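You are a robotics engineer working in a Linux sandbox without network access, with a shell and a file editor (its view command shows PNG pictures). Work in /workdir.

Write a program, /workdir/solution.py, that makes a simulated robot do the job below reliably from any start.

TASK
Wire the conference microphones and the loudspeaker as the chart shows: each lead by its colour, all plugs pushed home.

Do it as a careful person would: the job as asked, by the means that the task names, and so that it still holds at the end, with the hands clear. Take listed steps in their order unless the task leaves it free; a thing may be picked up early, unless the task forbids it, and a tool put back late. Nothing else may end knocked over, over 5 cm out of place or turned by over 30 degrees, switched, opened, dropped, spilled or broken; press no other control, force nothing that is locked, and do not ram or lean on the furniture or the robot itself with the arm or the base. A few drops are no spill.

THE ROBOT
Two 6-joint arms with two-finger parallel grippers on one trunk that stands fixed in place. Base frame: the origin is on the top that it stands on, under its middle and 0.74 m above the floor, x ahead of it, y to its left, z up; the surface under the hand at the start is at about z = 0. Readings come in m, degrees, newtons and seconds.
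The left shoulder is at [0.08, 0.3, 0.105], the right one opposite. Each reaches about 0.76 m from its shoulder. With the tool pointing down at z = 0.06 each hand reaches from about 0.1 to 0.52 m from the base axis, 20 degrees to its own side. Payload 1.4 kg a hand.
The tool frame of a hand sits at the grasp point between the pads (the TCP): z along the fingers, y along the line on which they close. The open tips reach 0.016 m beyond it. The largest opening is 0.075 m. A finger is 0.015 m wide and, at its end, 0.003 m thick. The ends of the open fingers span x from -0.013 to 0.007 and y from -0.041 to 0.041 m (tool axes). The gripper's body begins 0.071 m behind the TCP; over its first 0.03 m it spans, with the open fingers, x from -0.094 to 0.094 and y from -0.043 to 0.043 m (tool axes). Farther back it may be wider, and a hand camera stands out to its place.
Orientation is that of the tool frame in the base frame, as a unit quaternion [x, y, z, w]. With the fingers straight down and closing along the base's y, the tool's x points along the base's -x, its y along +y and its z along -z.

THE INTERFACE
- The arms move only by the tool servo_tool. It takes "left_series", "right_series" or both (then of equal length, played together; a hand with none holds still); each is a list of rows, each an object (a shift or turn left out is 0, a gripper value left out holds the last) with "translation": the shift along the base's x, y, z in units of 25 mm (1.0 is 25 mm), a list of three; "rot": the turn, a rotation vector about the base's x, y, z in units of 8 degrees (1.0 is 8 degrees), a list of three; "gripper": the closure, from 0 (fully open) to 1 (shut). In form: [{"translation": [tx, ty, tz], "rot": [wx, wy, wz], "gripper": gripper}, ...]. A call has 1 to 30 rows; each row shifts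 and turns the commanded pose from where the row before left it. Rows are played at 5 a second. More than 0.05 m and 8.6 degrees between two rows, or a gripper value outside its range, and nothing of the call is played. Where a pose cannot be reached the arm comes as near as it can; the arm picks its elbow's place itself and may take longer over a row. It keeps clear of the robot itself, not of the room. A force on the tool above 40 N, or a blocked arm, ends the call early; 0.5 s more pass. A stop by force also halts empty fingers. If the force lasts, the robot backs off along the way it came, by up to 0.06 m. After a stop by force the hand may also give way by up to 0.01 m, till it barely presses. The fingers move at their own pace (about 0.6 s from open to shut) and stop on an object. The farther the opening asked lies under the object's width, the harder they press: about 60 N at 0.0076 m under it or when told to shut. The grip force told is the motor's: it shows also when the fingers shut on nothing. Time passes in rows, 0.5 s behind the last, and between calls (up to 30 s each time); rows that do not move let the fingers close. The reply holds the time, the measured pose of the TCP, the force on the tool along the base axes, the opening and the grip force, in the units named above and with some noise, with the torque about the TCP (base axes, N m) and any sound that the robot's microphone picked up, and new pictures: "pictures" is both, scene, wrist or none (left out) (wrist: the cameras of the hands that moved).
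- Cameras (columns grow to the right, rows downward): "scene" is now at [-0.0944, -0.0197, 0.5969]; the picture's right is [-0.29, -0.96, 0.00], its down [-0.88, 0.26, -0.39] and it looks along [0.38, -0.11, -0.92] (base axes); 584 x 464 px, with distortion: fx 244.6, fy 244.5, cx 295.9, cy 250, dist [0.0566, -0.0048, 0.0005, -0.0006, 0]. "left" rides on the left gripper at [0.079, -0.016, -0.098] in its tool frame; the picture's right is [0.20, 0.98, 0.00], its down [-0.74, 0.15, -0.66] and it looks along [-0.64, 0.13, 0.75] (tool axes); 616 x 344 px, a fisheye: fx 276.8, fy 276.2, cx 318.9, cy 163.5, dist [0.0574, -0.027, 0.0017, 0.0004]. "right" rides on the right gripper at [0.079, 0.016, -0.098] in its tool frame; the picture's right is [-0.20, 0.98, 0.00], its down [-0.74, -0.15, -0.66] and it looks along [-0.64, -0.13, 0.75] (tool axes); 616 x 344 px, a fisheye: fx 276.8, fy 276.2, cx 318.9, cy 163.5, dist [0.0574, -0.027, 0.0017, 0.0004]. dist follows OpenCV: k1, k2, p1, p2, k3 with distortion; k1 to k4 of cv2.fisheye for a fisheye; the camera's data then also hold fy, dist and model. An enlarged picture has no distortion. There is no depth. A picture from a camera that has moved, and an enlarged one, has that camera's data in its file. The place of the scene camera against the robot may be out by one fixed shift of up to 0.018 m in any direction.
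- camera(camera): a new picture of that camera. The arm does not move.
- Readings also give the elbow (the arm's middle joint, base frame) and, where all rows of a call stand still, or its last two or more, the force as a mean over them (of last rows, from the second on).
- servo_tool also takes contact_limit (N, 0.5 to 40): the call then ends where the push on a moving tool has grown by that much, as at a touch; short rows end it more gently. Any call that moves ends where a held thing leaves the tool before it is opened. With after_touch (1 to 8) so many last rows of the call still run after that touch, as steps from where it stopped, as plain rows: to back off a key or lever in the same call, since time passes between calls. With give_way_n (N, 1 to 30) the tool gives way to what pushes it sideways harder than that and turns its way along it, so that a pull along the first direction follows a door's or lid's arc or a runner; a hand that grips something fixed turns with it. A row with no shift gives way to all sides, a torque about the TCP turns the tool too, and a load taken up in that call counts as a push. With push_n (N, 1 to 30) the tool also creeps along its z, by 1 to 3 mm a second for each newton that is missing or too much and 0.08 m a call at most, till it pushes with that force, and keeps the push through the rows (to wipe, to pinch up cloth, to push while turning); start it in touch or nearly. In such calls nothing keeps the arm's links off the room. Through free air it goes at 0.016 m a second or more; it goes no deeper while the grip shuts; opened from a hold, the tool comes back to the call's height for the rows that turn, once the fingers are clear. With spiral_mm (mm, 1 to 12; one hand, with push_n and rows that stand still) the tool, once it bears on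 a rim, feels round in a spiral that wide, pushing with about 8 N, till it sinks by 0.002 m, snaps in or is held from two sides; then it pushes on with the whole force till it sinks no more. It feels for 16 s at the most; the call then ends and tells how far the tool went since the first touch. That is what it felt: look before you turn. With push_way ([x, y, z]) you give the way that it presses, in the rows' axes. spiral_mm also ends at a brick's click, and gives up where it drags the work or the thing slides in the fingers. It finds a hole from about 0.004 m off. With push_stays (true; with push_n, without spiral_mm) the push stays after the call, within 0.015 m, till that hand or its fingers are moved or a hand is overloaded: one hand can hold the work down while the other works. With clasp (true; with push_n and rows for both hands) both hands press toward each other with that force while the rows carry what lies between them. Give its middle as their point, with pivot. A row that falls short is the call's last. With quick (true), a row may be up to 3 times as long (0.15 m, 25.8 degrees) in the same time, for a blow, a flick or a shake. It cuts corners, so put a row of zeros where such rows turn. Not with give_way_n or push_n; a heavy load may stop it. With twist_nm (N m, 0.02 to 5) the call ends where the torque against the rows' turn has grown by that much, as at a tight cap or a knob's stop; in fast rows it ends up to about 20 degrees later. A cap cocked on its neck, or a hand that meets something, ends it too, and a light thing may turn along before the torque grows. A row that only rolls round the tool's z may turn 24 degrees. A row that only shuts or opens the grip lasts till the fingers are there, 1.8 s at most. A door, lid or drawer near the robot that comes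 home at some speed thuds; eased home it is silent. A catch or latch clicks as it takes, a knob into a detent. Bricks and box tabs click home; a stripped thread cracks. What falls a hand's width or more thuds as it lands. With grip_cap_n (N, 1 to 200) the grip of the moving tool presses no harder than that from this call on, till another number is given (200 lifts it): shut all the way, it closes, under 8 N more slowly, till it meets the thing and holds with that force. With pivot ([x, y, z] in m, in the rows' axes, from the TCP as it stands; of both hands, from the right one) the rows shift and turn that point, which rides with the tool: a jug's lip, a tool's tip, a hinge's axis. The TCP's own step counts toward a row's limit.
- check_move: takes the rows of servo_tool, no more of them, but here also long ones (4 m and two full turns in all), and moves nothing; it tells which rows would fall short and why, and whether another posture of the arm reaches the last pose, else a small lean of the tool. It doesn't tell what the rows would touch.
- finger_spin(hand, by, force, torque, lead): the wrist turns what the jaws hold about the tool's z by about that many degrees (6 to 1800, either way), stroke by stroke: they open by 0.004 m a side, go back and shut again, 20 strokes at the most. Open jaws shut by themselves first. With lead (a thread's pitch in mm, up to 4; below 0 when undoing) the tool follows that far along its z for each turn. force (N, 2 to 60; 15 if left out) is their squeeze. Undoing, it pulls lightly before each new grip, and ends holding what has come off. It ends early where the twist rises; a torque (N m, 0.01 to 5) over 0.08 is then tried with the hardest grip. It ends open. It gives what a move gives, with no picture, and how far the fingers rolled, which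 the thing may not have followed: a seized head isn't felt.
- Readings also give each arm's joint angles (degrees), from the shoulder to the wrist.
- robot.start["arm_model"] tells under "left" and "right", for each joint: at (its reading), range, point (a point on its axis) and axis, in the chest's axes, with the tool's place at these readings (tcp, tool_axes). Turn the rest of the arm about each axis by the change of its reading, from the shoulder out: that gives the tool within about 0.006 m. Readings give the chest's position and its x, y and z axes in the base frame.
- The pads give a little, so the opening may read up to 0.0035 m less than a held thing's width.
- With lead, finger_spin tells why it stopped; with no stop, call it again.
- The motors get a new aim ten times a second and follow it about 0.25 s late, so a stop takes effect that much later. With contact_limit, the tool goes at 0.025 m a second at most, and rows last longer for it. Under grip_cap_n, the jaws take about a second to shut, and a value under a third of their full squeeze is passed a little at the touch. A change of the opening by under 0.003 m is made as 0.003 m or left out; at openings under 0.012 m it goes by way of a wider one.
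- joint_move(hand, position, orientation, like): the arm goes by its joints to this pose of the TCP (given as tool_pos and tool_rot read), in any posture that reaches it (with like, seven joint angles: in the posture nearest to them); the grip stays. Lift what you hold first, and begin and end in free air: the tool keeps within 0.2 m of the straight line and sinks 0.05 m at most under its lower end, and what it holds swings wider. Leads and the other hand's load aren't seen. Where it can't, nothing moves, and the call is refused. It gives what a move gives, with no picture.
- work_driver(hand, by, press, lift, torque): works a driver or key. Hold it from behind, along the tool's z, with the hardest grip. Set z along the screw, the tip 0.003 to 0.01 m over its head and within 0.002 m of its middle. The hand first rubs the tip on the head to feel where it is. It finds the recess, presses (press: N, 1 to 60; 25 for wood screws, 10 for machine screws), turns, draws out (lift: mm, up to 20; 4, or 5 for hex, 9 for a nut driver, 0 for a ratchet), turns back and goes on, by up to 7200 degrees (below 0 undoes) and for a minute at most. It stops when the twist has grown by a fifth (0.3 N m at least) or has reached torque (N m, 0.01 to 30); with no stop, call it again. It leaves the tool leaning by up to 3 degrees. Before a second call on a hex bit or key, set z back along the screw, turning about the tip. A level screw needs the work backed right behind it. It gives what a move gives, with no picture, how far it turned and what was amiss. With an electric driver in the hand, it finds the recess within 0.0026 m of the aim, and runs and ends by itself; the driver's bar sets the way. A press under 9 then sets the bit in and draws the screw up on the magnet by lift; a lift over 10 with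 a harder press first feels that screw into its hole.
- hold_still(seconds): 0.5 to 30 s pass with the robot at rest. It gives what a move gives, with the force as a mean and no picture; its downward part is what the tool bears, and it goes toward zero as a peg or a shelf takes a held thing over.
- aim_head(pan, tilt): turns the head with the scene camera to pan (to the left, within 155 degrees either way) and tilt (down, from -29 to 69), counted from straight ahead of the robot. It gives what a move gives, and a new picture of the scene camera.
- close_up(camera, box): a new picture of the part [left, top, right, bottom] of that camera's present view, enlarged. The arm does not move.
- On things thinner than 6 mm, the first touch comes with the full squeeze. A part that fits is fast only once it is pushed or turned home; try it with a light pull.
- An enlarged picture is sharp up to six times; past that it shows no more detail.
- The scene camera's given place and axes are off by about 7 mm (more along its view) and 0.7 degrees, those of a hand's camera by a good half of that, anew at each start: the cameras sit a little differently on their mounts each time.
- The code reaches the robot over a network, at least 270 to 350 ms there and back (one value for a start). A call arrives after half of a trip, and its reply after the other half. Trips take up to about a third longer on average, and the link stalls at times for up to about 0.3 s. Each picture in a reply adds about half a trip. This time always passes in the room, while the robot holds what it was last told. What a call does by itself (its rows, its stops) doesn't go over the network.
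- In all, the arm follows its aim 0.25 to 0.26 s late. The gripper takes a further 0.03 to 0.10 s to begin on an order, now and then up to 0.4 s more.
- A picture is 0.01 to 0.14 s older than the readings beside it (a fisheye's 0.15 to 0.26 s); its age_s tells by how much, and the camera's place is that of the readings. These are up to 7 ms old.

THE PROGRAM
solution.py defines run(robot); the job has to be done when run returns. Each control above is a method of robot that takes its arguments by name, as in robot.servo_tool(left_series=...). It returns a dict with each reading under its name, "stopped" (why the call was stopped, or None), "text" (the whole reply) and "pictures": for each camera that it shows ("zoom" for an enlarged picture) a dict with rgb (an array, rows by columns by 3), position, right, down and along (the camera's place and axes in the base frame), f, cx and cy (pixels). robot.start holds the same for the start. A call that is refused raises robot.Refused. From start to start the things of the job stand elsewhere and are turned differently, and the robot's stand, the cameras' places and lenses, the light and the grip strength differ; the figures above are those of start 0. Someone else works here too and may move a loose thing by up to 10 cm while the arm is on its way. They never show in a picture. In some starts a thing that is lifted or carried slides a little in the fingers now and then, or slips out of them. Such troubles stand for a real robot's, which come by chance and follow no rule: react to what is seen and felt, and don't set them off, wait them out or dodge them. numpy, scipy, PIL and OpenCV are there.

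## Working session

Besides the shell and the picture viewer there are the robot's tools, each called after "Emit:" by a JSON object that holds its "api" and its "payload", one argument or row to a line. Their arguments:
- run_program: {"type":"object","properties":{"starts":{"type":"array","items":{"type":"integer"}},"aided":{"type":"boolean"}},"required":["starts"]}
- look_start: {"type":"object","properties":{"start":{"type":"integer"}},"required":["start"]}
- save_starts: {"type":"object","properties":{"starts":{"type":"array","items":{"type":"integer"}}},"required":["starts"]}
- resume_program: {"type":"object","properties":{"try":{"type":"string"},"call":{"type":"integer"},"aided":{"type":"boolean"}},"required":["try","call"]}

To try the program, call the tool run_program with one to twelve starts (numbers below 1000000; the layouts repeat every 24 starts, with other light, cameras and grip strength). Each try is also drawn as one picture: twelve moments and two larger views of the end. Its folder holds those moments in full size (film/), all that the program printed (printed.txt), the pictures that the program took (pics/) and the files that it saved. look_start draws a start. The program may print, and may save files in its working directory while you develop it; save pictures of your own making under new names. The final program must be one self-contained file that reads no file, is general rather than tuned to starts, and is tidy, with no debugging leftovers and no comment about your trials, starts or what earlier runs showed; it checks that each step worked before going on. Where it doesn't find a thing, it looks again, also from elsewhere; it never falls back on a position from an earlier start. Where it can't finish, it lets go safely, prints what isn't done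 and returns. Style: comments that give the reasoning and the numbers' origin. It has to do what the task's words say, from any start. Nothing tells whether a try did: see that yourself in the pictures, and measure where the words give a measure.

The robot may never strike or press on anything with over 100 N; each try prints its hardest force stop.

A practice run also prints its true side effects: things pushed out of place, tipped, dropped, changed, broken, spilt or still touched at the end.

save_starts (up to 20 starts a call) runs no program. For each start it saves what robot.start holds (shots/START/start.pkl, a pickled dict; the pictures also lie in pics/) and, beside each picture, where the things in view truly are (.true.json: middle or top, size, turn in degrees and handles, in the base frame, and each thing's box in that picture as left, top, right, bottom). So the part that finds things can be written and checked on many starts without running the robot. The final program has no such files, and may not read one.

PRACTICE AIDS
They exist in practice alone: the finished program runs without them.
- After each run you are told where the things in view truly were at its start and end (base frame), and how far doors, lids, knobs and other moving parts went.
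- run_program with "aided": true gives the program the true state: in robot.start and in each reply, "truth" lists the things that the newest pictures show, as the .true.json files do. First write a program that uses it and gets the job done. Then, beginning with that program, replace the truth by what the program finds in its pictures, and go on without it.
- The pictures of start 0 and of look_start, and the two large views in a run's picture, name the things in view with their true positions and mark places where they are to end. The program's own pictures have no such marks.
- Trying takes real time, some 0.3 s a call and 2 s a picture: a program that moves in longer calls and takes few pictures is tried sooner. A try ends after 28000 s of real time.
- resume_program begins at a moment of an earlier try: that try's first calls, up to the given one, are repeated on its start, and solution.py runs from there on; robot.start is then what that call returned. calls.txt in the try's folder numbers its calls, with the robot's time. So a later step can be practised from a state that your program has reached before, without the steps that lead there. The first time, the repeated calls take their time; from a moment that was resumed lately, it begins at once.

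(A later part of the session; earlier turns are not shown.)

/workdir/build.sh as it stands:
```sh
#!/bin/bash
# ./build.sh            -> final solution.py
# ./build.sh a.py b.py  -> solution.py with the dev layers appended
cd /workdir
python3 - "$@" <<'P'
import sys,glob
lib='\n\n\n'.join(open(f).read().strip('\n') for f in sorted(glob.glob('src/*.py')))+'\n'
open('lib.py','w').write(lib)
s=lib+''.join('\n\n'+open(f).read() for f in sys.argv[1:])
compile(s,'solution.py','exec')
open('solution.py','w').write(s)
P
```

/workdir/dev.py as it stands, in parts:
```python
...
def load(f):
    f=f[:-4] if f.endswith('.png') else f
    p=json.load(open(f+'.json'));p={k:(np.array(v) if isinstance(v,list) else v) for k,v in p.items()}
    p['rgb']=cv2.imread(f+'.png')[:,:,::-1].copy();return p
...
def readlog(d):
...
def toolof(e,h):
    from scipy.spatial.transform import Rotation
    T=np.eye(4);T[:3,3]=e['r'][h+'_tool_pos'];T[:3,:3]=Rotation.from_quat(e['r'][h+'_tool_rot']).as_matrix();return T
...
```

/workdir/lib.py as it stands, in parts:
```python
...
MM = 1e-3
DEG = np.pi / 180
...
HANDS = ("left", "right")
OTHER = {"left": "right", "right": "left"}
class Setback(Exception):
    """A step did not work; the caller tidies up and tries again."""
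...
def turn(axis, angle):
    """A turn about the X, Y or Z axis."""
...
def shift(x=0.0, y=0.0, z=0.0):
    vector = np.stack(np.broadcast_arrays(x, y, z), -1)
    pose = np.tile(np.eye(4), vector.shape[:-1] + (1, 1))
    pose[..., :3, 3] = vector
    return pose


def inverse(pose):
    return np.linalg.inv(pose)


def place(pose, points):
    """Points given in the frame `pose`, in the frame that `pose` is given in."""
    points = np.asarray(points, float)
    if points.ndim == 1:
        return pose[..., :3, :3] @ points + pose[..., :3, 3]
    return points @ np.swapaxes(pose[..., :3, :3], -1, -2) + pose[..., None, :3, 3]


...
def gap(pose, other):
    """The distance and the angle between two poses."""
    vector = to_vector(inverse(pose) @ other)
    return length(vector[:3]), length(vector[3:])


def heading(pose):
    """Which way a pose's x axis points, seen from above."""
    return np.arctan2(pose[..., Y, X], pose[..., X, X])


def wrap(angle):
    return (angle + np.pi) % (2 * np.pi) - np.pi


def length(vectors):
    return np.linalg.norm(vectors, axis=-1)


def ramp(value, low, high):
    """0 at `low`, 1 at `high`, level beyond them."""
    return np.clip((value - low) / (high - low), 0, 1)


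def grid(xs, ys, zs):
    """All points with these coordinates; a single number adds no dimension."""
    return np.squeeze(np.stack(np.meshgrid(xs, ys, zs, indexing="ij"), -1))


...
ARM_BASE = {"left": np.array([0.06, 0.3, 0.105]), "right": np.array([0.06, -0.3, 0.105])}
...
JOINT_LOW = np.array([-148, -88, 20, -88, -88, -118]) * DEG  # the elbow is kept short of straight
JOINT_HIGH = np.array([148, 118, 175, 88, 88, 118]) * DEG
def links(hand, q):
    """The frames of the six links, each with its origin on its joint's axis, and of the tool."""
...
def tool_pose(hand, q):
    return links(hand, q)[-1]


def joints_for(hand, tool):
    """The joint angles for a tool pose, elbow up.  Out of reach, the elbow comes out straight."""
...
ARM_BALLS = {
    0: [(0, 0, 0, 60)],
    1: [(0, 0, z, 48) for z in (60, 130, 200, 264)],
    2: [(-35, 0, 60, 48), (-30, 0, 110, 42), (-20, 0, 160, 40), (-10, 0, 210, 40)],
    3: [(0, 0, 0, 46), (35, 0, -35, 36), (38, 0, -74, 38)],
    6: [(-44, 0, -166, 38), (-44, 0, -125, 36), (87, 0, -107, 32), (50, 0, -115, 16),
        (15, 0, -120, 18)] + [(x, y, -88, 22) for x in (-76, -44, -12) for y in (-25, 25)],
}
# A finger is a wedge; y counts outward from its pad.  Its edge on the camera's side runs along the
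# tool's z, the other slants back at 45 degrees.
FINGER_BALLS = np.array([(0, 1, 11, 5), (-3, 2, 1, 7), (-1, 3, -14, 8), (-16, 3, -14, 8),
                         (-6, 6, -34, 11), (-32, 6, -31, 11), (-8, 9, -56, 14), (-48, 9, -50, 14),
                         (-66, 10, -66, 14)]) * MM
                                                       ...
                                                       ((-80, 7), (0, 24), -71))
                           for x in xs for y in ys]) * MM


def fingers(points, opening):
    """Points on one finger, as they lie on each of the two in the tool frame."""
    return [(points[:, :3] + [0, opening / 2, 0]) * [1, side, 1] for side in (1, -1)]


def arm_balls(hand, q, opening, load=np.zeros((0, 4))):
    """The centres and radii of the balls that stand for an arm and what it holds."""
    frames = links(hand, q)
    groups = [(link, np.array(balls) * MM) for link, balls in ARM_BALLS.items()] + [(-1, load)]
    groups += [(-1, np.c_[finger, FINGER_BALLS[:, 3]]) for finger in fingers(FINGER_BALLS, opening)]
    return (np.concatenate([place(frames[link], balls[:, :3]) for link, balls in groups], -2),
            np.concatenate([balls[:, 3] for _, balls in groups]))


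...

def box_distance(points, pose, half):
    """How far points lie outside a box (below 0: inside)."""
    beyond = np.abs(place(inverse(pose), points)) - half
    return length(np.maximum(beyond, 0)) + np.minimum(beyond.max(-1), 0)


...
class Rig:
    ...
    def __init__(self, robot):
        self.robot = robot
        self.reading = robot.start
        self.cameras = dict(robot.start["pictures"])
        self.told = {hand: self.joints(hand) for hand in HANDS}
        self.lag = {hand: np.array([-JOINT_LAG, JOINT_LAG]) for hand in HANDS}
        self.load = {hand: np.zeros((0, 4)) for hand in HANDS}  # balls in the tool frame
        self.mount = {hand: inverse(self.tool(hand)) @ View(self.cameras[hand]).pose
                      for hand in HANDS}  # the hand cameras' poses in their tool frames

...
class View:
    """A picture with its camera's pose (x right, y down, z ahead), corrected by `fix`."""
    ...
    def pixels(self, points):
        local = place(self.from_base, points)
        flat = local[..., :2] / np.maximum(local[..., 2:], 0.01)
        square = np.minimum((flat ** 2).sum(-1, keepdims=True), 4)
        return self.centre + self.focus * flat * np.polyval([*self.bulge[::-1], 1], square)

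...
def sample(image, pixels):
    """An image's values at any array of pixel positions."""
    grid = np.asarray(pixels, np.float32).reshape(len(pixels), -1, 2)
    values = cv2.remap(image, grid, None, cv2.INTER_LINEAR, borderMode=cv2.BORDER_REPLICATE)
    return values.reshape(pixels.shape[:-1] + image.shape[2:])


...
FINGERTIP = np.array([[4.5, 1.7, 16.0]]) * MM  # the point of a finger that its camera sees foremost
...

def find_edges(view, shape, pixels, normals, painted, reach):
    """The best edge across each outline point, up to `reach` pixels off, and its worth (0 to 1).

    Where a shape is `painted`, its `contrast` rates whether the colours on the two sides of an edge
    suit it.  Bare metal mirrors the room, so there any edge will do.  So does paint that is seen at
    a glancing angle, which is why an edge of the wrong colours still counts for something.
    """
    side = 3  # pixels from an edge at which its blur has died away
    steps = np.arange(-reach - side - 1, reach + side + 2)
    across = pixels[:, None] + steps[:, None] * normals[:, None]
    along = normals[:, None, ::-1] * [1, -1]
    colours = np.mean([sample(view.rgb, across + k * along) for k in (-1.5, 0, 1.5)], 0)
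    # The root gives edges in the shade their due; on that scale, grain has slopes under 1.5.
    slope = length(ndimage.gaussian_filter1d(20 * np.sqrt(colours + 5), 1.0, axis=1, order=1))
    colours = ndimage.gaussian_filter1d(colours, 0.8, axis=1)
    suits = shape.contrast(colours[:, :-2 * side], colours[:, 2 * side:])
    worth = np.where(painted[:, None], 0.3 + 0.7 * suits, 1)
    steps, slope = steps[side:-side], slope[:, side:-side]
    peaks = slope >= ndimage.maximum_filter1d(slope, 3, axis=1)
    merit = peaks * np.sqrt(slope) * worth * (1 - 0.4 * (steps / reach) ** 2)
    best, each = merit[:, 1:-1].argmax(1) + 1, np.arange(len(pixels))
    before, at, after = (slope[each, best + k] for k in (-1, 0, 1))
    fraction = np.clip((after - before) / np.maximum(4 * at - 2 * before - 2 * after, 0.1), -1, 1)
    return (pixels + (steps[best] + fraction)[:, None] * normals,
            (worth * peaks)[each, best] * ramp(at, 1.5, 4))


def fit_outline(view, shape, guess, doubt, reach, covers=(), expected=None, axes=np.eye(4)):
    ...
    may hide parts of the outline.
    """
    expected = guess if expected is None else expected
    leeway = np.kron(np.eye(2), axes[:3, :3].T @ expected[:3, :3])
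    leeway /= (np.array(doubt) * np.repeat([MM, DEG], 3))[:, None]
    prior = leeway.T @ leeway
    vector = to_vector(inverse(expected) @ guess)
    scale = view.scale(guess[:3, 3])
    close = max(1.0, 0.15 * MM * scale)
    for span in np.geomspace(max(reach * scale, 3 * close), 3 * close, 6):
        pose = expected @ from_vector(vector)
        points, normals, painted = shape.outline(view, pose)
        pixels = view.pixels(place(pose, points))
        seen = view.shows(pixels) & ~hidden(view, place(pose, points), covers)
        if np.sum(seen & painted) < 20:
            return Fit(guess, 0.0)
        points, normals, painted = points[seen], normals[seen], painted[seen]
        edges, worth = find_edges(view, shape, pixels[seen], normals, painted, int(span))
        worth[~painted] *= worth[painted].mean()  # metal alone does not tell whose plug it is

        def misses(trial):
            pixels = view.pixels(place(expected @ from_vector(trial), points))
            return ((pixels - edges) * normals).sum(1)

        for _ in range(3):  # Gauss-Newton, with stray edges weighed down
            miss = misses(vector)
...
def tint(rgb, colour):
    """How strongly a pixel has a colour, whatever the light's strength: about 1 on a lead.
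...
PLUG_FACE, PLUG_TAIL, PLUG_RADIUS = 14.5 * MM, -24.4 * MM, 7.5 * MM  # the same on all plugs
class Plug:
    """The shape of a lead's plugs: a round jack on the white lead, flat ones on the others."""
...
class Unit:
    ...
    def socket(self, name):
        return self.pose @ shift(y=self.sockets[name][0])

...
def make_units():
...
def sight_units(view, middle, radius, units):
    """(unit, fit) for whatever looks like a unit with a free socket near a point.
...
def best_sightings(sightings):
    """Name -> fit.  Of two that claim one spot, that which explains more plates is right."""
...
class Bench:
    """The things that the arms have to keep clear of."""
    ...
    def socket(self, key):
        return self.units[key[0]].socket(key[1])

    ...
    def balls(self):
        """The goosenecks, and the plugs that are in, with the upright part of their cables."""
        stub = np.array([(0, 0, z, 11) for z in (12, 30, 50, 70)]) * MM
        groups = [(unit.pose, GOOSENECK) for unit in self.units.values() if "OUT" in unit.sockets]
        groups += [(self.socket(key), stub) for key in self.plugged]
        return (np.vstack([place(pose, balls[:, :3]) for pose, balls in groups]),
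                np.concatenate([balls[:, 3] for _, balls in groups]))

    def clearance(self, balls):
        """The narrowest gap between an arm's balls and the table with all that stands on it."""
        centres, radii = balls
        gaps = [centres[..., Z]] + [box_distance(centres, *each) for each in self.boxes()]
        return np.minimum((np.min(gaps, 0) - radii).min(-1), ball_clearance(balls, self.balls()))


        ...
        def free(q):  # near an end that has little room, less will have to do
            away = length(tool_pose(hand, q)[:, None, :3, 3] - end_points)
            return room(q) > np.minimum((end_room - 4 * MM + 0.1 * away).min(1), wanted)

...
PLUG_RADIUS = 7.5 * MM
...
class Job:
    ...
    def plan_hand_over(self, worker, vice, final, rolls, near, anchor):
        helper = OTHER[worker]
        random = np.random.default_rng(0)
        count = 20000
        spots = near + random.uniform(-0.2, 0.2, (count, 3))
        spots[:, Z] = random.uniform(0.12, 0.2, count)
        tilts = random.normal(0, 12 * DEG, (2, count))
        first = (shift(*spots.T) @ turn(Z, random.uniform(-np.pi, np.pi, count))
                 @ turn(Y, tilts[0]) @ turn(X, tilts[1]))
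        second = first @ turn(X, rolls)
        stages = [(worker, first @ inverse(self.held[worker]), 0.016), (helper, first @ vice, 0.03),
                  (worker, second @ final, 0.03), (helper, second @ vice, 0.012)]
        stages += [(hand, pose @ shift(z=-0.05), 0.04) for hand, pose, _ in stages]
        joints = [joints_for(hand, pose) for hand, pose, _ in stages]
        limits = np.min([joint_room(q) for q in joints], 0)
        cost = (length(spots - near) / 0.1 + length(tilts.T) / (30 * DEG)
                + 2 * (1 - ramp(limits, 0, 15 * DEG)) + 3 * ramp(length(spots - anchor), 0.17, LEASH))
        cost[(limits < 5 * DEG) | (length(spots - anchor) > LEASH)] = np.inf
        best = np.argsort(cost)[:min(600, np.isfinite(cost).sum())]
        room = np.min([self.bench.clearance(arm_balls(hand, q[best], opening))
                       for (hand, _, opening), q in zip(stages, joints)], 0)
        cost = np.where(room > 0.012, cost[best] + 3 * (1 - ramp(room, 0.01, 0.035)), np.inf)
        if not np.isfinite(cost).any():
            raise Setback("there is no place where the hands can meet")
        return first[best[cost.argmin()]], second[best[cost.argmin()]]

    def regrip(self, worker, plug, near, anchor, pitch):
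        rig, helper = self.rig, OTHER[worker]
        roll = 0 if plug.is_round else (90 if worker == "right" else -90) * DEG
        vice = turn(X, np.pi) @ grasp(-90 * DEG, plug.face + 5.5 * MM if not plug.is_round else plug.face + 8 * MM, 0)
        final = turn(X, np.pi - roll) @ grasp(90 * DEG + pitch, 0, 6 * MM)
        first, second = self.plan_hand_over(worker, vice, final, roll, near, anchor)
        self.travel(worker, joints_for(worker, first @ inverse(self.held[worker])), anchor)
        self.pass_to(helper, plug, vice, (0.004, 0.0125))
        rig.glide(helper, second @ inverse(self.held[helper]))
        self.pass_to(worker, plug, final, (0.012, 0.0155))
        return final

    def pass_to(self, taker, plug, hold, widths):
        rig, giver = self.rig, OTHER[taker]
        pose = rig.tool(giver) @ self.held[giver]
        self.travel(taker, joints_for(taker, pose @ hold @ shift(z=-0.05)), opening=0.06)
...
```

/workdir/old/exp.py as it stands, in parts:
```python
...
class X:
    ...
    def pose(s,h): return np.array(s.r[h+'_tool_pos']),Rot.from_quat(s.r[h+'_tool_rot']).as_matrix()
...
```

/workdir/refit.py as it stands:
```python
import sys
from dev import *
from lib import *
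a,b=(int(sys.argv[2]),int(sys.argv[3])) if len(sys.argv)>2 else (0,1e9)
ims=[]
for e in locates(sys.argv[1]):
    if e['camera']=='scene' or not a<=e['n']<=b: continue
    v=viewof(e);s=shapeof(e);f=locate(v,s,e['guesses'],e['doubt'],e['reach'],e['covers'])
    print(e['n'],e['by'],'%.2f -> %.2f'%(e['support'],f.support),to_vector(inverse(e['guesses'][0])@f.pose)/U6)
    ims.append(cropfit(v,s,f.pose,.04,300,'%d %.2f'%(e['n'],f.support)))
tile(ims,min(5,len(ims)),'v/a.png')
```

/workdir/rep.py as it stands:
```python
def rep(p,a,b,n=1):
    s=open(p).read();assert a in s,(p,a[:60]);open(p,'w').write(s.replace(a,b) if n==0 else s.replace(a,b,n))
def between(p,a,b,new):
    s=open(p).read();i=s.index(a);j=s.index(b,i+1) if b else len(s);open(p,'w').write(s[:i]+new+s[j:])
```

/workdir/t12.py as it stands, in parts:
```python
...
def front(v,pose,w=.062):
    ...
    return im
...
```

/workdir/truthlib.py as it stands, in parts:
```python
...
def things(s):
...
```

```bash
cd /workdir && python3 - <<'E'
from rep import *
p='src/40_fit.py'
rep(p,'def find_edges(view, shape, pixels, normals, painted, reach):','def find_edges(view, shape, pixels, normals, painted, reach, side):')
rep(p,"    side = 3  # pixels from an edge at which its blur has died away\n","")
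rep(p,"painted, int(span))","painted, int(span), side)")
rep(p,"    close = max(1.0, 0.15 * MM * scale)\n","    close = max(1.0, 0.15 * MM * scale)  # in pixels: how well the shapes are known\n    side = max(3, int(MM * scale))  # clear of an edge's blur and of its rounded rim\n")
rep(p,"whether the colours on the two sides of an edge\n    suit it.","whether the colours `side` pixels to each side\n    suit it.")
E
./build.sh; python3 refit.py 017 26 49| cut -c1-70; python3 - <<'E'
from dev import *
from lib import *
for run in ('020','021'):
    for e in readlog(glob.glob('runs/'+run+'*')[0]):
        if e['name']=='servo_tool' and e['n'] in (100,102): print(run,e['n'],gap(toolof(e,'right'),tool_pose('right',e['told']['right'])),e['r']['right_force'],e['r']['right_wrist_torque'])
from scipy.sparse import coo_matrix
d=glob.glob('runs/01[12]_start3')[0]
V=[View(load(e['file']),shift(z=-.017)) for e in readlog(d) if e['name']=='close_up'][:6]
for col,c in (('blue',(.26,-.13)),('red',(.27,.03))):
    P=np.r_[c,0];v=min(V,key=lambda v:np.abs(v.pixels(P)/v.size-.5).max())
    G=grid(np.arange(-.12,.1,MM)+c[0],np.arange(-.12,.12,MM)+c[1],.003);m=tint(sample(v.rgb,v.pixels(G)),col)>.35
    cs=max(cv2.findContours(m.astype(np.uint8),cv2.RETR_EXTERNAL,cv2.CHAIN_APPROX_NONE)[0],key=len)[:,0].astype(float)
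    cs=ndimage.gaussian_filter1d(cs,1.5,axis=0,mode='wrap');print(col,(length(cs-np.roll(cs,1,0)).sum()-2*(2*44+17+8))/2)
E
```

```text
26 close_in 0.92 -> 0.79 [-4.1  4.   6.1  1.7  4.5 -0.6]
28 close_in 0.85 -> 0.86 [-3.6  0.5  2.2  1.7  1.   0.6]
30 close_in 0.84 -> 0.81 [-2.7  0.9  2.8  3.4  2.3  0.6]
32 close_in 0.89 -> 0.87 [-3.7  0.9  2.6  1.5  1.7  0.5]
34 close_in 0.90 -> 0.85 [-2.9  0.5  2.   1.   1.1  0.3]
36 close_in 0.89 -> 0.84 [-2.7  0.4  1.8  0.8  1.1  0.3]
41 pass_to 0.80 -> 0.70 [ 2.2 -0.5 19.5 -4.   3.6 -0.2]
43 close_in 0.81 -> 0.68 [ 6.8  0.8 -4.1  0.9  2.5  0.5]
45 close_in 0.79 -> 0.66 [ 3.3  0.5 -1.8  1.9  1.5  0.2]
47 close_in 0.78 -> 0.69 [ 3.5 -0.7 -2.3  1.8  1.7  0.1]
49 close_in 0.79 -> 0.68 [ 3.4 -0.9 -2.5  2.3  1.6  0.2]
021 100 (np.float64(0.14607804341760702), np.float64(0.5460279848235876)) [-2.2, -0.6, 29.2] [0.1, -0.55, -0.01]
021 102 (np.float64(0.1796058271443099), np.float64(0.6830858176148126)) [-2.3, -1.0, 3.6] [0.0, -0.07, -0.02]
blue 325.59979086554404
red 327.20844422347545
```

View /workdir/runs/005_start1/pics/002_zoom.png

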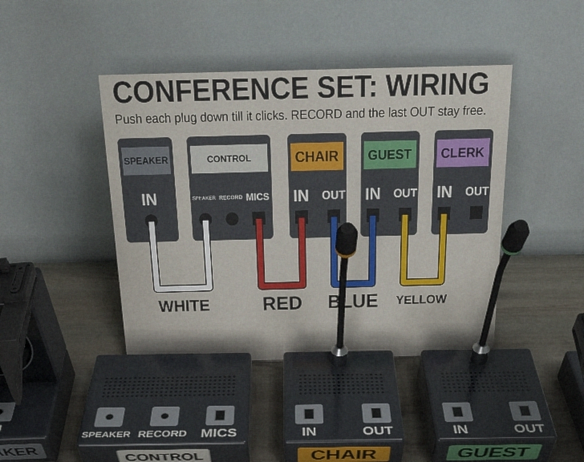

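```bash
cd /workdir && git init -q . 2>/dev/null; mv src/70_job.py old/70_job_a.py
cat > src/70_plan.py <<'E'
# ------------------------------------------------------------------------------------------------
# Choosing grips and places.  Many choices are drawn up, each gets a cost, and the cheapest is taken.
# ------------------------------------------------------------------------------------------------

STAND_OFF = 0.06  # from where a hand first looks: well over the 0.025 m that the arms may be off
LOOK_OPENING, NEAR_OPENING = 0.06, 0.034
LEASH = 0.22  # a cable is 0.325 m long; 0.03 m at each end runs straight on, the rest is slack
TAIL = np.array([PLUG_TAIL - 0.03, 0, 0])  # where that straight end stops
# A plug that is home, in its socket's frame: nose down, its y toward the front.
SEATED = shift(z=PLUG_FACE) @ turn(Y, 90 * DEG) @ turn(X, 90 * DEG)
# Plans stay this far inside the joints' ranges, to leave room for steering by sight.  A straight
# elbow and a wrist swayed by a right angle steer badly, so they get more.
SPARE_LOW, SPARE_HIGH = np.array([[6, 6, 22, 7, 14, 8], [6, 6, 6, 7, 14, 8]]) * DEG


def grasp(lean, along, depth):
    """The tool's pose in a plug's frame, the jaws closing along the plug's y.

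    At a `lean` of 0 the fingers come straight down on the lying plug, the camera over its cable;
    at 90 degrees they come from behind, at -90 from the front.  The point `along` the plug's axis
    lies `depth` behind the middle of the fingertips.
    """
    return shift(x=along) @ turn(Y, np.pi - lean) @ shift(z=depth - FINGERTIP[0, Z])


def plugging_grasp(pitch):
    """By the wide faces, so that the hand leans toward the front by `pitch` when the plug is in."""
    return turn(X, 90 * DEG) @ grasp(90 * DEG + pitch, 0, 6 * MM)


def choices(*values):
    """All combinations of some values, as one array for each."""
    return np.array(list(itertools.product(*values)), float).T


def cheapest(costs, failure):
    if not np.isfinite(costs).any():
        raise Setback(failure)
    return costs.argmin()


def posture_cost(hand, tools):
    q = joints_for(hand, tools)
    spare = np.minimum(q - JOINT_LOW - SPARE_LOW, JOINT_HIGH - SPARE_HIGH - q).min(-1)
    return np.where(spare > 0, 1 - ramp(spare, 0, 12 * DEG), np.inf)


def swollen(balls, points):
    """Balls that allow for a hand whose place at some point is known, but its turn only to 3°."""
    centres, radii = balls
    return centres, radii + 3 * DEG * length(centres - points[..., None, :])


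def stand_cost(bench, hand, tools, opening, by_sight=False):
    """How awkward tool poses are; infinite where out of reach or too near to something.

    A hand that is steered `by_sight` of what stands on the table may come much nearer to it.
    """
    costs = posture_cost(hand, tools)
    fine = np.isfinite(costs)
    balls = arm_balls(hand, joints_for(hand, tools[fine]), opening)
    if by_sight:
        balls = swollen(balls, place(tools[fine], [0, 0, FINGERTIP[0, Z]]))
    room = bench.clearance(balls, table=not by_sight) - (0 if by_sight else 0.012)
    room[(balls[0][..., Z] < balls[1]).any(-1)] = -1
    costs[fine] += np.where(room > 0, 2 * (1 - ramp(room, 0, 0.02)), np.inf)
    return costs


def approach_cost(bench, hand, tools, opening, by_sight=False):
    """The cost of standing at tool poses and of coming to them along the fingers."""
    return (stand_cost(bench, hand, tools, opening, by_sight)
            + stand_cost(bench, hand, tools @ shift(z=-STAND_OFF), LOOK_OPENING))


def plan_pick(bench, hand, pose, alongs=(-2 * MM,), opening=NEAR_OPENING):
    """The cost and the grasp for picking a plug up at one of some places along it.

    Leans up to 40 degrees leave the nose free.  Those round 180 are the same with the hand turned
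    about, its camera over the nose, for plugs that point toward the arm.
    """
    quarter, tilt, lean, along = choices(range(4), (0, -12, 12, -24, 24),
                                         [*range(-10, 41, 10), *range(160, 221, 10)], alongs)
    grasps = turn(X, (90 * quarter + tilt) * DEG) @ grasp(lean * DEG, along, 3 * MM)
    costs = (approach_cost(bench, hand, pose @ grasps, opening, True) + np.abs(tilt) / 10
             + np.minimum(np.abs(lean - 20), np.abs(lean - 170) + 40) / 30)
    best = cheapest(costs, f"the {hand} hand cannot get at the plug")
    return costs[best], grasps[best]


def plan_plugging(bench, hand, key):
    """The cost and the grasp for plugging into a socket.

    The more the hand leans, the further it is from the goosenecks and the loudspeaker's tower, but
    the flatter is its camera's view of the socket.
    """
    pitches = np.arange(30, 46, 3)
    grasps = plugging_grasp(pitches * DEG)
    tools = bench.socket(key) @ SEATED @ grasps
    costs = (approach_cost(bench, hand, tools, NEAR_OPENING, True) + (pitches - 30) / 20
             + stand_cost(bench, hand, shift(z=0.05) @ tools, 2 * PLUG_RADIUS, True))
    best = cheapest(costs, f"the {hand} hand cannot get at {' '.join(key)}")
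    return costs[best], grasps[best]


def nose_grasps(plug):
    """The helper's grasps with their costs: from any of four sides, in line or at an angle."""
    quarter, slant = choices(range(4), np.array([0, 30, 60]) * DEG)
    # The fingertips are 9 mm wide; their nearer corner stays this far from the plug's body.
    margin = 9 * MM if plug.is_round else 4.5 * MM
    grasps = grasp(slant - 90 * DEG, PLUG_FACE + margin + 4.5 * MM * np.sin(slant),
                   3 * MM * np.sin(slant))
    return turn(X, quarter * 90 * DEG) @ grasps, slant / (30 * DEG) + (quarter != 2)


def hands_clear(grasp_a, grasps_b):
    """Whether two hands on one plug keep clear of each other, either of them open."""
    def bulk(grasps, opening):
        centres, radii = hand_balls(opening)
        return swollen((place(grasps, centres), radii), np.zeros(3))

    return np.all([ball_clearance(bulk(grasp_a, a), bulk(grasps_b, b)) > -2 * MM
                   for a, b in ((0.016, NEAR_OPENING), (NEAR_OPENING, 0.008))], 0)


@dataclass
class HandOver:
    held: np.ndarray  # the plug in the worker's tool frame (its frame may have been turned over)
    first: np.ndarray  # where the plug is when the helper takes it,
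    vice: np.ndarray  # with this grasp,
    second: np.ndarray  # and where it is when the worker takes it back


def plan_hand_over(bench, worker, plug, held, final, other_end, anchored):
    """Where and how the helper holds a plug while the worker changes to the `final` grasp.

    The plug stays about level, and the worker comes at it from above both times: the cable then
    hangs down out of its way.  Little height and nearness to the lead's `other_end` disturb the
    lead least; if that end is `anchored` in a socket, the cable's length is a hard limit.
    """
    helper, count, random = OTHER[worker], 40000, np.random.default_rng(0)
    helds = held @ turn(X, np.array([0, np.pi]))  # a plug looks the same turned over
    vices, vice_costs = nose_grasps(plug)
    fitting = [hands_clear(inverse(each), vices) & hands_clear(final, vices) for each in helds]
    if not np.any(fitting):
        raise Setback("the plug's nose is not free")
    way, vice = random.choice(np.argwhere(fitting), count).T
    # Level noses that point more or less at the helper's base.
    spots = np.c_[other_end[:2] + random.uniform(-0.3, 0.3, (count, 2)),
                  random.uniform(0.11, 0.2, count)]
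    to_helper = ARM_BASE[helper] - ARM_BASE[worker]
    yaw, dip, *rolls = random.normal(size=(4, count)) * np.array([[35], [12], [15], [15]]) * DEG
    axis = shift(*spots.T) @ turn(Z, np.arctan2(to_helper[Y], to_helper[X]) + yaw) @ turn(Y, dip)
    wrists = -helds[way, Z, :3]  # in the plug's frame: the way to the worker's wrist
    first = axis @ turn(X, np.arctan2(wrists[:, Y], wrists[:, Z]) + rolls[0])
    second = axis @ turn(X, 90 * DEG + rolls[1])
    stages = [(worker, first @ inverse(helds)[way]), (helper, first @ vices[vice]),
              (worker, second @ final), (helper, second @ vices[vice])]
    stretch = length(place(axis, TAIL) - other_end)
    costs = (vice_costs[vice] + length(np.array([dip, *rolls]).T) / (25 * DEG) + spots[:, Z] / 0.03
             + np.maximum(stretch - 0.14, 0) / 0.025
             + np.where(anchored & (stretch > LEASH), np.inf, 0))
    rough = costs + sum(posture_cost(hand, tools @ shift(z=-back))
                        for hand, tools in stages for back in (0, STAND_OFF))
    few = np.argsort(rough)[:700]
    costs = costs[few] + sum(approach_cost(bench, hand, tools[few], NEAR_OPENING)
                             for hand, tools in stages)
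    best = few[cheapest(costs, "there is no place where the hands can meet")]
    return costs.min(), HandOver(helds[way[best]], first[best], vices[vice[best]], second[best])


def plan_lay_down(bench, hand, held, load, wish, anchor):
    """The tool pose that lays a held plug down near the pose `wish`, on the free table."""
    count, random = 3000, np.random.default_rng(0)
    spots = wish[:3, 3] + random.normal(0, 0.05, (count, 3))
    tools = (shift(*spots.T) @ turn(Z, random.uniform(-np.pi, np.pi, count))
             @ turn(Y, np.pi - random.uniform(-30, 40, count) * DEG))
    tools[:, Z, 3] -= (place(tools, load[:, :3])[..., Z] - load[:, 3]).min(1) - 3 * MM
    poses = tools @ held
    costs = (length((spots - wish[:3, 3])[:, :2]) / 0.03 + 4 * np.abs(poses[:, Z, X])
             + np.abs(wrap(heading(poses) - heading(wish))))
    if anchor is not None:
        costs[length(place(poses, TAIL) - anchor) > LEASH] = np.inf
    costs += approach_cost(bench, hand, shift(z=0.03) @ tools, NEAR_OPENING)
    return tools[cheapest(costs, "there is no place to lay the plug down")]
E
python3 - <<'E'
from rep import *
p='src/10_arm.py'
between(p,'    6: [(-44, 0, -166','# A finger is a wedge','''}
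HAND_BALLS = np.array([(-44, 0, -166, 38), (-44, 0, -125, 36), (87, 0, -107, 32), (50, 0, -115, 16),
                       (15, 0, -120, 18)]
                      + [(x, y, -88, 22) for x in (-76, -44, -12) for y in (-25, 25)]) * MM
''')
between(p,'def arm_balls','def box_distance','''def hand_balls(opening, load=NO_LOAD):
    """The centres (in the tool frame) and radii of the balls for a hand and what it holds."""
    balls = np.vstack([HAND_BALLS, load] + [np.c_[finger, FINGER_BALLS[:, 3]]
                                            for finger in fingers(FINGER_BALLS, opening)])
    return balls[:, :3], balls[:, 3]


def arm_balls(hand, q, opening, load=NO_LOAD):
    """The same for a whole arm, in the base frame."""
    frames = links(hand, q)
    groups = [(frames[link], np.array(balls)[:, :3] * MM, np.array(balls)[:, 3] * MM)
              for link, balls in ARM_BALLS.items()] + [(frames[-1], *hand_balls(opening, load))]
    return (np.concatenate([place(frame, centres) for frame, centres, _ in groups], -2),
            np.concatenate([radii for _, _, radii in groups]))


def ball_clearance(balls, others):
    """The narrowest gap between two sets of balls."""
    (a, a_radii), (b, b_radii) = balls, others
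    square = ((a ** 2).sum(-1)[..., :, None] + (b ** 2).sum(-1)[..., None, :]
              - 2 * a @ np.swapaxes(b, -1, -2))
    return (np.sqrt(np.abs(square)) - a_radii[..., :, None] - b_radii[..., None, :]).min((-1, -2))


''')
rep(p,'''for y in ys]) * MM
''','''for y in ys]) * MM
NO_LOAD = np.zeros((0, 4))
''')
rep('src/20_rig.py','{hand: np.zeros((0, 4)) for hand in HANDS}','{hand: NO_LOAD for hand in HANDS}')
p='src/60_bench.py'
rep(p,'(12, 30, 50, 70)','(12, 30, 48)')
rep(p,'def clearance(self, balls):','def clearance(self, balls, table=True):')
rep(p,'gaps = [centres[..., Z]] + [','gaps = table * [centres[..., Z]] + [')
E
./build.sh; cat truthlib.py
cat > t14.py <<'E'
from dev import *
from lib import *
from truthlib import things
import time,sys
NM={'SPEAKER':'loudspeaker','CONTROL':'control unit','CHAIR':'chair microphone','GUEST':'guest microphone','CLERK':'clerk microphone'}
W={'white':[('CONTROL','SPEAKER'),('SPEAKER','IN')],'red':[('CHAIR','IN'),('CONTROL','MICS')],'blue':[('CHAIR','OUT'),('GUEST','IN')],'yellow':[('GUEST','OUT'),('CLERK','IN')]}
def world(s):
    T=things(s);D={t['name']:t for t in T};b=Bench()
    for n in b.units:
        if NM[n] in D: t=D[NM[n]];b.units[n].pose=shift(*t['centre'][:2],.042)@turn(Z,(t['yaw']+90)*DEG)@shift(x=-.0286)
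    if b.units['CHAIR'].pose is None:
        P=b.units['GUEST'].pose.copy();P[:3,3]=.54*P[:3,3]+.46*b.units['CONTROL'].pose[:3,3];b.units['CHAIR'].pose=P
    PL={c:[shift(*t['centre'][:2],.0075)@turn(Z,(t['yaw']+90)*DEG) for t in T if t['name']==c+' plug'] for c in W}
    return b,PL
def desc(h,pl):
    V,_=nose_grasps(pl);k=np.abs(V-h.vice).sum((1,2)).argmin()
    return '%s y%.0f v%d/%d'%(np.round(h.first[:3,3]*100).astype(int),heading(h.first)/DEG,k//3,k%3)
if __name__=='__main__':
  for s in map(int,sys.argv[1:]):
    b,PL=world(s)
    for c in W:
        pl=Plug(c);P=sorted(PL[c],key=lambda p:p[1,3]*(1 if c in('white','red') else -1))
        for i,key in enumerate(W[c]):
            out=[]
            for h in HANDS:
                try:
                    c1,fin=plan_plugging(b,h,key);c2,g=plan_pick(b,h,P[i]);t=time.time()
                    c3,H=plan_hand_over(b,h,pl,inverse(g),fin,place(b.socket(W[c][0])@SEATED,TAIL) if i else P[1][:3,3],i==1)
                    out.append('%s %.1f(%d) %.1f %.1f %s'%(h[0],c1,round(np.arccos(fin[0,2])/DEG),c2,c3,desc(H,pl)))
                except Setback as e: out.append(h[0]+' '+str(e)[-12:])
            print(s,c[0],i,' | '.join(out))
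  print(time.time()-t)
E
python3 t14.py 0 3 20 23
```

```text
import json,numpy as np
def things(s):
    seen={}
    for c in ['scene','left','right']:
        for t in json.load(open(f'/workdir/shots/{s%24}/pics/000_{c}.true.json'))['things']:
            seen[(t['name'],tuple(t['centre']))]=t
    return list(seen.values())
0 w 0 l TROL SPEAKER | r TROL SPEAKER
0 w 1 l t SPEAKER IN | r t SPEAKER IN
0 r 0 l  at CHAIR IN | r  at CHAIR IN
0 r 1 l CONTROL MICS | r CONTROL MICS
0 b 0 l at CHAIR OUT | r at CHAIR OUT
0 b 1 l  at GUEST IN | r  at GUEST IN
0 y 0 l at GUEST OUT | r at GUEST OUT
0 y 1 l  at CLERK IN | r  at CLERK IN
3 w 0 l TROL SPEAKER | r TROL SPEAKER
3 w 1 l t SPEAKER IN | r t SPEAKER IN
3 r 0 l  at CHAIR IN | r  at CHAIR IN
3 r 1 l CONTROL MICS | r CONTROL MICS
3 b 0 l at CHAIR OUT | r at CHAIR OUT
3 b 1 l  at GUEST IN | r  at GUEST IN
3 y 0 l at GUEST OUT | r at GUEST OUT
3 y 1 l  at CLERK IN | r  at CLERK INTraceback (most recent call last):
  File "/workdir/t14.py", line 27, in <module>
    c1,fin=plan_plugging(b,h,key);c2,g=plan_pick(b,h,P[i]);t=time.time()
           ~~~~~~~~~~~~~^^^^^^^^^
  File "/workdir/lib.py", line 1057, in plan_plugging
    costs = (approach_cost(bench, hand, tools, NEAR_OPENING, True) + (pitches - 30) / 20
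             ~~~~~~~~~~~~~^^^^^^^^^^^^^^^^^^^^^^^^^^^^^^^^^^^^^^^^
  File "/workdir/lib.py", line 1029, in approach_cost
    return (stand_cost(bench, hand, tools, opening, by_sight)
            ~~~~~~~~~~^^^^^^^^^^^^^^^^^^^^^^^^^^^^^^^^^^^^^^^
  File "/workdir/lib.py", line 1021, in stand_cost
    room = bench.clearance(balls, table=not by_sight) - (0 if by_sight else 0.012)
           ~~~~~~~~~~~~~~~^^^^^^^^^^^^^^^^^^^^^^^^^^^
  File "/workdir/lib.py", line 910, in clearance
    gaps = table * [centres[..., Z]] + [box_distance(centres, *each) for each in self.boxes()]
                                                                                 ~~~~~~~~~~^^
  File "/workdir/lib.py", line 893, in boxes
    chart = box(self.row() @ shift(x=0.115) @ turn(Y, 30 * DEG),
                ~~~~~~~~^^
  File "/workdir/lib.py", line 876, in row
    spots = np.array([unit.pose[:3, 3] for unit in self.units.values()])
                      ~~~~~~~~~^^^^^^^
TypeError: 'NoneType' object is not subscriptable
```

```bash
cd /workdir && python3 - <<'E'
from rep import *
rep('src/70_plan.py','turn(Y, 90 * DEG) @ turn(X, 90 * DEG)','turn(Y, 90 * DEG) @ turn(X, -90 * DEG)')
rep('t14.py',"    if b.units['CHAIR']","    if b.units['SPEAKER'].pose is None: b.units['SPEAKER'].pose=b.units['CONTROL'].pose@shift(.03,.17)\n    if b.units['CHAIR']")
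E
./build.sh; python3 t14.py 0 3 20 23
```

```text
0 w 0 l 1.2(30) 0.0 9.2 [29  7 12] y-111 v0/0 | r TROL SPEAKER
0 w 1 l 1.7(39) 0.0 7.3 [38 -3 12] y-111 v0/0 | r t SPEAKER IN
0 r 0 l 1.8(42) 0.0 7.6 [35  2 14] y-106 v1/0 | r 1.8(42) 0.0 8.9 [29 -4 13] y101 v2/0
0 r 1 l 1.2(30) 0.0 9.7 [31 -1 17] y-112 v0/0 | r 1.2(30) 0.1 9.7 [ 32 -10  14] y97 v1/0
0 b 0 l at CHAIR OUT | r 1.8(42) 0.0 7.3 [ 34 -11  14] y101 v1/0
0 b 1 l  at GUEST IN | r 1.8(42) 0.0 7.2 [26 -8 13] y107 v2/0
0 y 0 l at GUEST OUT | r 1.8(42) 0.0 12.2 [ 31 -14  13] y87 v1/0
0 y 1 l  at CLERK IN | r 1.8(42) 0.0 8.5 [ 29 -11  12] y93 v1/0
3 w 0 l 1.2(30) 0.0 9.1 [30 13 16] y-84 v1/0 | r TROL SPEAKER
3 w 1 l 1.7(39) 0.0 7.4 [38 -3 12] y-111 v0/0 | r t SPEAKER IN
3 r 0 l 1.8(42) 0.0 6.6 [31 11 14] y-88 v2/0 | r 1.8(42) 0.0 9.5 [28 -7 13] y96 v2/0
3 r 1 l 1.2(30) 0.0 9.6 [31 -1 17] y-112 v0/0 | r 1.2(30) 0.0 9.6 [ 33 -10  14] y97 v1/0
3 b 0 l at CHAIR OUT | r 1.8(42) 0.0 6.6 [32 -9 14] y101 v1/0
3 b 1 l  at GUEST IN | r 1.8(42) 0.0 7.4 [26 -9 13] y107 v2/0
3 y 0 l at GUEST OUT | r 1.8(42) 0.0 12.3 [ 27 -13  13] y87 v1/0
3 y 1 l  at CLERK IN | r 1.8(42) 0.0 8.5 [ 32 -16  16] y77 v2/0Traceback (most recent call last):
  File "/workdir/t14.py", line 28, in <module>
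    c1,fin=plan_plugging(b,h,key);c2,g=plan_pick(b,h,P[i]);t=time.time()
           ~~~~~~~~~~~~~^^^^^^^^^
  File "/workdir/lib.py", line 1057, in plan_plugging
    costs = (approach_cost(bench, hand, tools, NEAR_OPENING, True) + (pitches - 30) / 20
             ~~~~~~~~~~~~~^^^^^^^^^^^^^^^^^^^^^^^^^^^^^^^^^^^^^^^^
  File "/workdir/lib.py", line 1029, in approach_cost
    return (stand_cost(bench, hand, tools, opening, by_sight)
            ~~~~~~~~~~^^^^^^^^^^^^^^^^^^^^^^^^^^^^^^^^^^^^^^^
  File "/workdir/lib.py", line 1021, in stand_cost
    room = bench.clearance(balls, table=not by_sight) - (0 if by_sight else 0.012)
           ~~~~~~~~~~~~~~~^^^^^^^^^^^^^^^^^^^^^^^^^^^
  File "/workdir/lib.py", line 910, in clearance
    gaps = table * [centres[..., Z]] + [box_distance(centres, *each) for each in self.boxes()]
                                                                                 ~~~~~~~~~~^^
  File "/workdir/lib.py", line 893, in boxes
    chart = box(self.row() @ shift(x=0.115) @ turn(Y, 30 * DEG),
                ~~~~~~~~^^
  File "/workdir/lib.py", line 876, in row
    spots = np.array([unit.pose[:3, 3] for unit in self.units.values()])
                      ~~~~~~~~~^^^^^^^
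TypeError: 'NoneType' object is not subscriptable
```

```bash
cd /workdir && python3 - <<'E'
from rep import *
p='src/70_plan.py'
rep(p,'def posture_cost','''def improve(costs_of, samples, steps, failure):
    """The cost and the cheapest of some rows of numbers, after trying others round the best."""
    random = np.random.default_rng(0)
    for share in (1.0, 0.6, 0.3):
        costs = costs_of(samples)
        best = samples[np.argsort(costs)[:np.clip(np.isfinite(costs).sum(), 1, 20)]]
        near = random.choice(best, 1000) + random.normal(size=(1000, len(steps))) * steps * share
        samples = np.vstack([best, near])
    costs = costs_of(samples)
    return costs.min(), samples[cheapest(costs, failure)]


def posture_cost''')
between(p,'def plan_plugging','def nose_grasps','''def plan_plugging(bench, hand, plug, key):
    """The cost and the grasp for plugging into a socket.

    The more the hand leans, the further it is from the goosenecks and the loudspeaker's tower, but
    the flatter is its camera's view of the socket.
    """
    pitches = np.arange(33, 46, 3)
    grasps = plugging_grasp(pitches * DEG)
    tools = bench.socket(key) @ SEATED @ grasps
    above = shift(z=plug.tip - PLUG_FACE + 0.01) @ tools
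    costs = (approach_cost(bench, hand, above, 2 * PLUG_RADIUS, True) + posture_cost(hand, tools)
             + pitches / 10)
    best = cheapest(costs, f"the {hand} hand cannot get at {' '.join(key)}")
    return costs[best], grasps[best]


''')
between(p,'    helper, count, random = OTHER','def plan_lay_down','''    helper = OTHER[worker]
    helds = held @ turn(X, np.array([0, np.pi]))  # a plug looks the same turned over
    vices, vice_costs = nose_grasps(plug)
    fitting = [hands_clear(inverse(each), vices) & hands_clear(final, vices) for each in helds]
    if not np.any(fitting):
        raise Setback("the plug's nose is not free")
    toward_helper = np.sign(ARM_BASE[helper][Y]) * 90 * DEG
    wrist_up = np.arctan2(-helds[:, Z, Y], -helds[:, Z, Z])  # the roll that has the worker on top

    def hand_overs(samples):
        way, vice, x, y, z, yaw, dip, first_roll, second_roll, swing = samples.T
        way, vice = np.int_(way), np.int_(vice)
        first, second = (shift(x, y, z) @ turn(Z, toward_helper + yaw + side * swing) @ turn(Y, dip)
                         for side in (-1, 1))
        return HandOver(helds[way], first @ turn(X, wrist_up[way] + first_roll),
                        vices[vice], second @ turn(X, 90 * DEG + second_roll))

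    def costs_of(samples):
        each = hand_overs(samples)
        stages = [(worker, each.first @ inverse(each.held)), (helper, each.first @ each.vice),
                  (worker, each.second @ final), (helper, each.second @ each.vice)]
        stretch = length(place(np.array([each.first, each.second]), TAIL) - other_end).max(0)
        costs = (vice_costs[np.int_(samples[:, 1])] + length(samples[:, 6:]) / (25 * DEG)
                 + each.first[:, Z, 3] / 0.03 + np.maximum(stretch - 0.14, 0) / 0.025
                 + np.where(anchored & (stretch > LEASH), np.inf, 0))
        rough = costs + sum(posture_cost(hand, tools @ shift(z=-back))
                            for hand, tools in stages for back in (0, STAND_OFF))
        few, rest = np.split(np.argsort(rough), [300])  # clearances take long to work out
        costs[rest] = np.inf
        costs[few] += sum(approach_cost(bench, hand, tools[few], NEAR_OPENING)
                          for hand, tools in stages)
        return costs

    count, random = 20000, np.random.default_rng(0)
    spread = np.r_[0, 0, 0.12, 0.15, 0.02, np.array([35, 12, 15, 15, 8]) * DEG]
    samples = np.r_[0, 0, other_end[:2], 0.16, np.zeros(5)] + random.normal(0, spread, (count, 10))
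    samples[:, :2] = random.choice(np.argwhere(fitting), count)
    cost, best = improve(costs_of, samples, spread / 3, "there is no place for the hands to meet")
    return cost, hand_overs(best)


''')
between('t14.py',"    if b.units['SPEAKER']","    if b.units['CHAIR']","""    if s in (20,23):
        d=glob.glob('runs/01[12]_start%d'%s)[0];S=[]
        V=[View(load(e['file'])) for e in readlog(d) if e['name']=='close_up'][:6]
        for v,m in zip(V,itertools.product((.25,.52),(-.34,0,.34))): S+=sight_units(v,m,.3,make_units().values())
        F=best_sightings(S);off=b.units['GUEST'].pose[:3,3]-F['GUEST'].pose[:3,3]
        for n in F: b.units[n].pose=shift(*off)@F[n].pose
""")
E
./build.sh; python3 t14.py 0 3 20 23
```

```text
Traceback (most recent call last):
  File "/workdir/t14.py", line 33, in <module>
    c1,fin=plan_plugging(b,h,key);c2,g=plan_pick(b,h,P[i]);t=time.time()
           ~~~~~~~~~~~~~^^^^^^^^^
TypeError: plan_plugging() missing 1 required positional argument: 'key'
```

```bash
cd /workdir && sed -i 's/plan_plugging(b,h,key)/plan_plugging(b,h,pl,key)/' t14.py; python3 t14.py 0 3 20 23
```

```text
0 w 0 l 3.3(33) 0.0 6.3 [30 12 13] y-89 v0/0 | r TROL SPEAKER
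0 w 1 l 4.0(33) 0.0 6.3 [30 11 14] y-90 v0/0 | r t SPEAKER IN
0 r 0 l 4.2(42) 0.0 5.2 [32  6 12] y-105 v2/0 | r 4.2(42) 0.0 5.5 [31  2 14] y111 v2/0
0 r 1 l 3.3(33) 0.0 7.0 [38 -2 14] y-115 v1/0 | r 3.3(33) 0.1 5.4 [30 -4 13] y101 v2/0
0 b 0 l at CHAIR OUT | r 4.2(42) 0.0 4.9 [ 29 -12  12] y82 v2/0
0 b 1 l  at GUEST IN | r 4.2(42) 0.0 6.3 [33 -4 16] y103 v2/0
0 y 0 l at GUEST OUT | r 4.2(42) 0.0 9.1 [ 30 -20  12] y102 v0/0
0 y 1 l  at CLERK IN | r 4.2(42) 0.0 5.4 [ 34 -12  12] y102 v2/0
3 w 0 l 3.3(33) 0.0 6.5 [29 11 13] y-103 v0/0 | r TROL SPEAKER
3 w 1 l 4.0(33) 0.0 6.3 [31  9 13] y-96 v0/0 | r t SPEAKER IN
3 r 0 l 4.2(42) 0.0 5.0 [29  8 10] y-104 v2/0 | r 4.2(42) 0.0 6.7 [29  5 14] y121 v2/0
3 r 1 l 3.3(33) 0.0 6.9 [35  0 15] y-113 v1/0 | r 3.3(33) 0.0 5.6 [31 -5 12] y97 v2/0
3 b 0 l at CHAIR OUT | r 4.2(42) 0.0 4.5 [ 30 -12  11] y88 v2/0
3 b 1 l  at GUEST IN | r 4.2(42) 0.0 6.2 [32  0 15] y108 v2/0
3 y 0 l at GUEST OUT | r 4.2(42) 0.0 5.7 [ 31 -19  12] y90 v2/0
3 y 1 l  at CLERK IN | r 4.2(42) 0.0 6.3 [ 34 -14  13] y100 v2/0Traceback (most recent call last):
  File "/workdir/t14.py", line 26, in <module>
    b,PL=world(s)
         ~~~~~^^^
  File "/workdir/t14.py", line 15, in world
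    F=best_sightings(S);off=b.units['GUEST'].pose[:3,3]-F['GUEST'].pose[:3,3]
                            ~~~~~~~~~~~~~~~~~~~~~^^^^^^
TypeError: 'NoneType' object is not subscriptable
```

```bash
cd /workdir && python3 - <<'E'
from rep import *
rep('t14.py',"off=b.units['GUEST'].pose[:3,3]-F['GUEST'].pose[:3,3]","off=b.units['CONTROL'].pose[:3,3]-F['CONTROL'].pose[:3,3]")
from t14 import *
b,PL=world(3)
for key,h,pl in ((('CHAIR','OUT'),'right','blue'),(('GUEST','IN'),'right','blue'),(('CHAIR','IN'),'right','blue'),(('SPEAKER','IN'),'left','white')):
  pl=Plug(pl)
  T=shift(z=pl.tip-PLUG_FACE+.01)@b.socket(key)@SEATED@plugging_grasp(np.arange(30,46,3)*DEG)
  print(key,[b.clearance(arm_balls(h,joints_for(h,t),.015))*1e3 for t in (T,T@shift(z=-.06))])
E
python3 t14.py 20 23
```

```text
('CHAIR', 'OUT') [array([ 5.9, 11.5, 17.4, 23.6, 29.8, 31.8]), array([39.6, 45. , 45. , 45. , 45. , 45. ])]
('GUEST', 'IN') [array([ 5.9, 11.5, 17.4, 23.6, 29.8, 31.8]), array([39.6, 45. , 45. , 45. , 45. , 45. ])]
('CHAIR', 'IN') [array([ 5.9, 11.5, 17.4, 23.6, 29.8, 31.8]), array([39.6, 45. , 45. , 45. , 45. , 45. ])]
('SPEAKER', 'IN') [array([13.8, 16.5, 19.2, 21.9, 24.7, 26.3]), array([45., 45., 45., 45., 45., 45.])]
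20 w 0 l ands to meet | r TROL SPEAKER
20 w 1 l t SPEAKER IN | r t SPEAKER IN
20 r 0 l ands to meet | r  at CHAIR IN
20 r 1 l ands to meet | r CONTROL MICS
20 b 0 l ands to meet | r at CHAIR OUT
20 b 1 l 4.2(42) 0.0 7.3 [25  7 14] y-121 v0/0 | r  at GUEST IN
20 y 0 l 4.2(42) 0.0 8.0 [20 -2 16] y-130 v1/0 | r at GUEST OUT
20 y 1 l 4.2(42) 0.0 8.2 [22  1 17] y-128 v1/0 | r  at CLERK IN
23 w 0 l ands to meet | r TROL SPEAKER
23 w 1 l t SPEAKER IN | r t SPEAKER IN
23 r 0 l ands to meet | r  at CHAIR IN
23 r 1 l ands to meet | r CONTROL MICS
23 b 0 l 4.2(42) 0.0 7.3 [20  7 12] y-111 v1/0 | r at CHAIR OUT
23 b 1 l 4.2(42) 0.0 8.3 [25  8 15] y-118 v0/0 | r  at GUEST IN
23 y 0 l ands to meet | r at GUEST OUT
23 y 1 l ands to meet | r  at CLERK IN
0.3013789653778076
```

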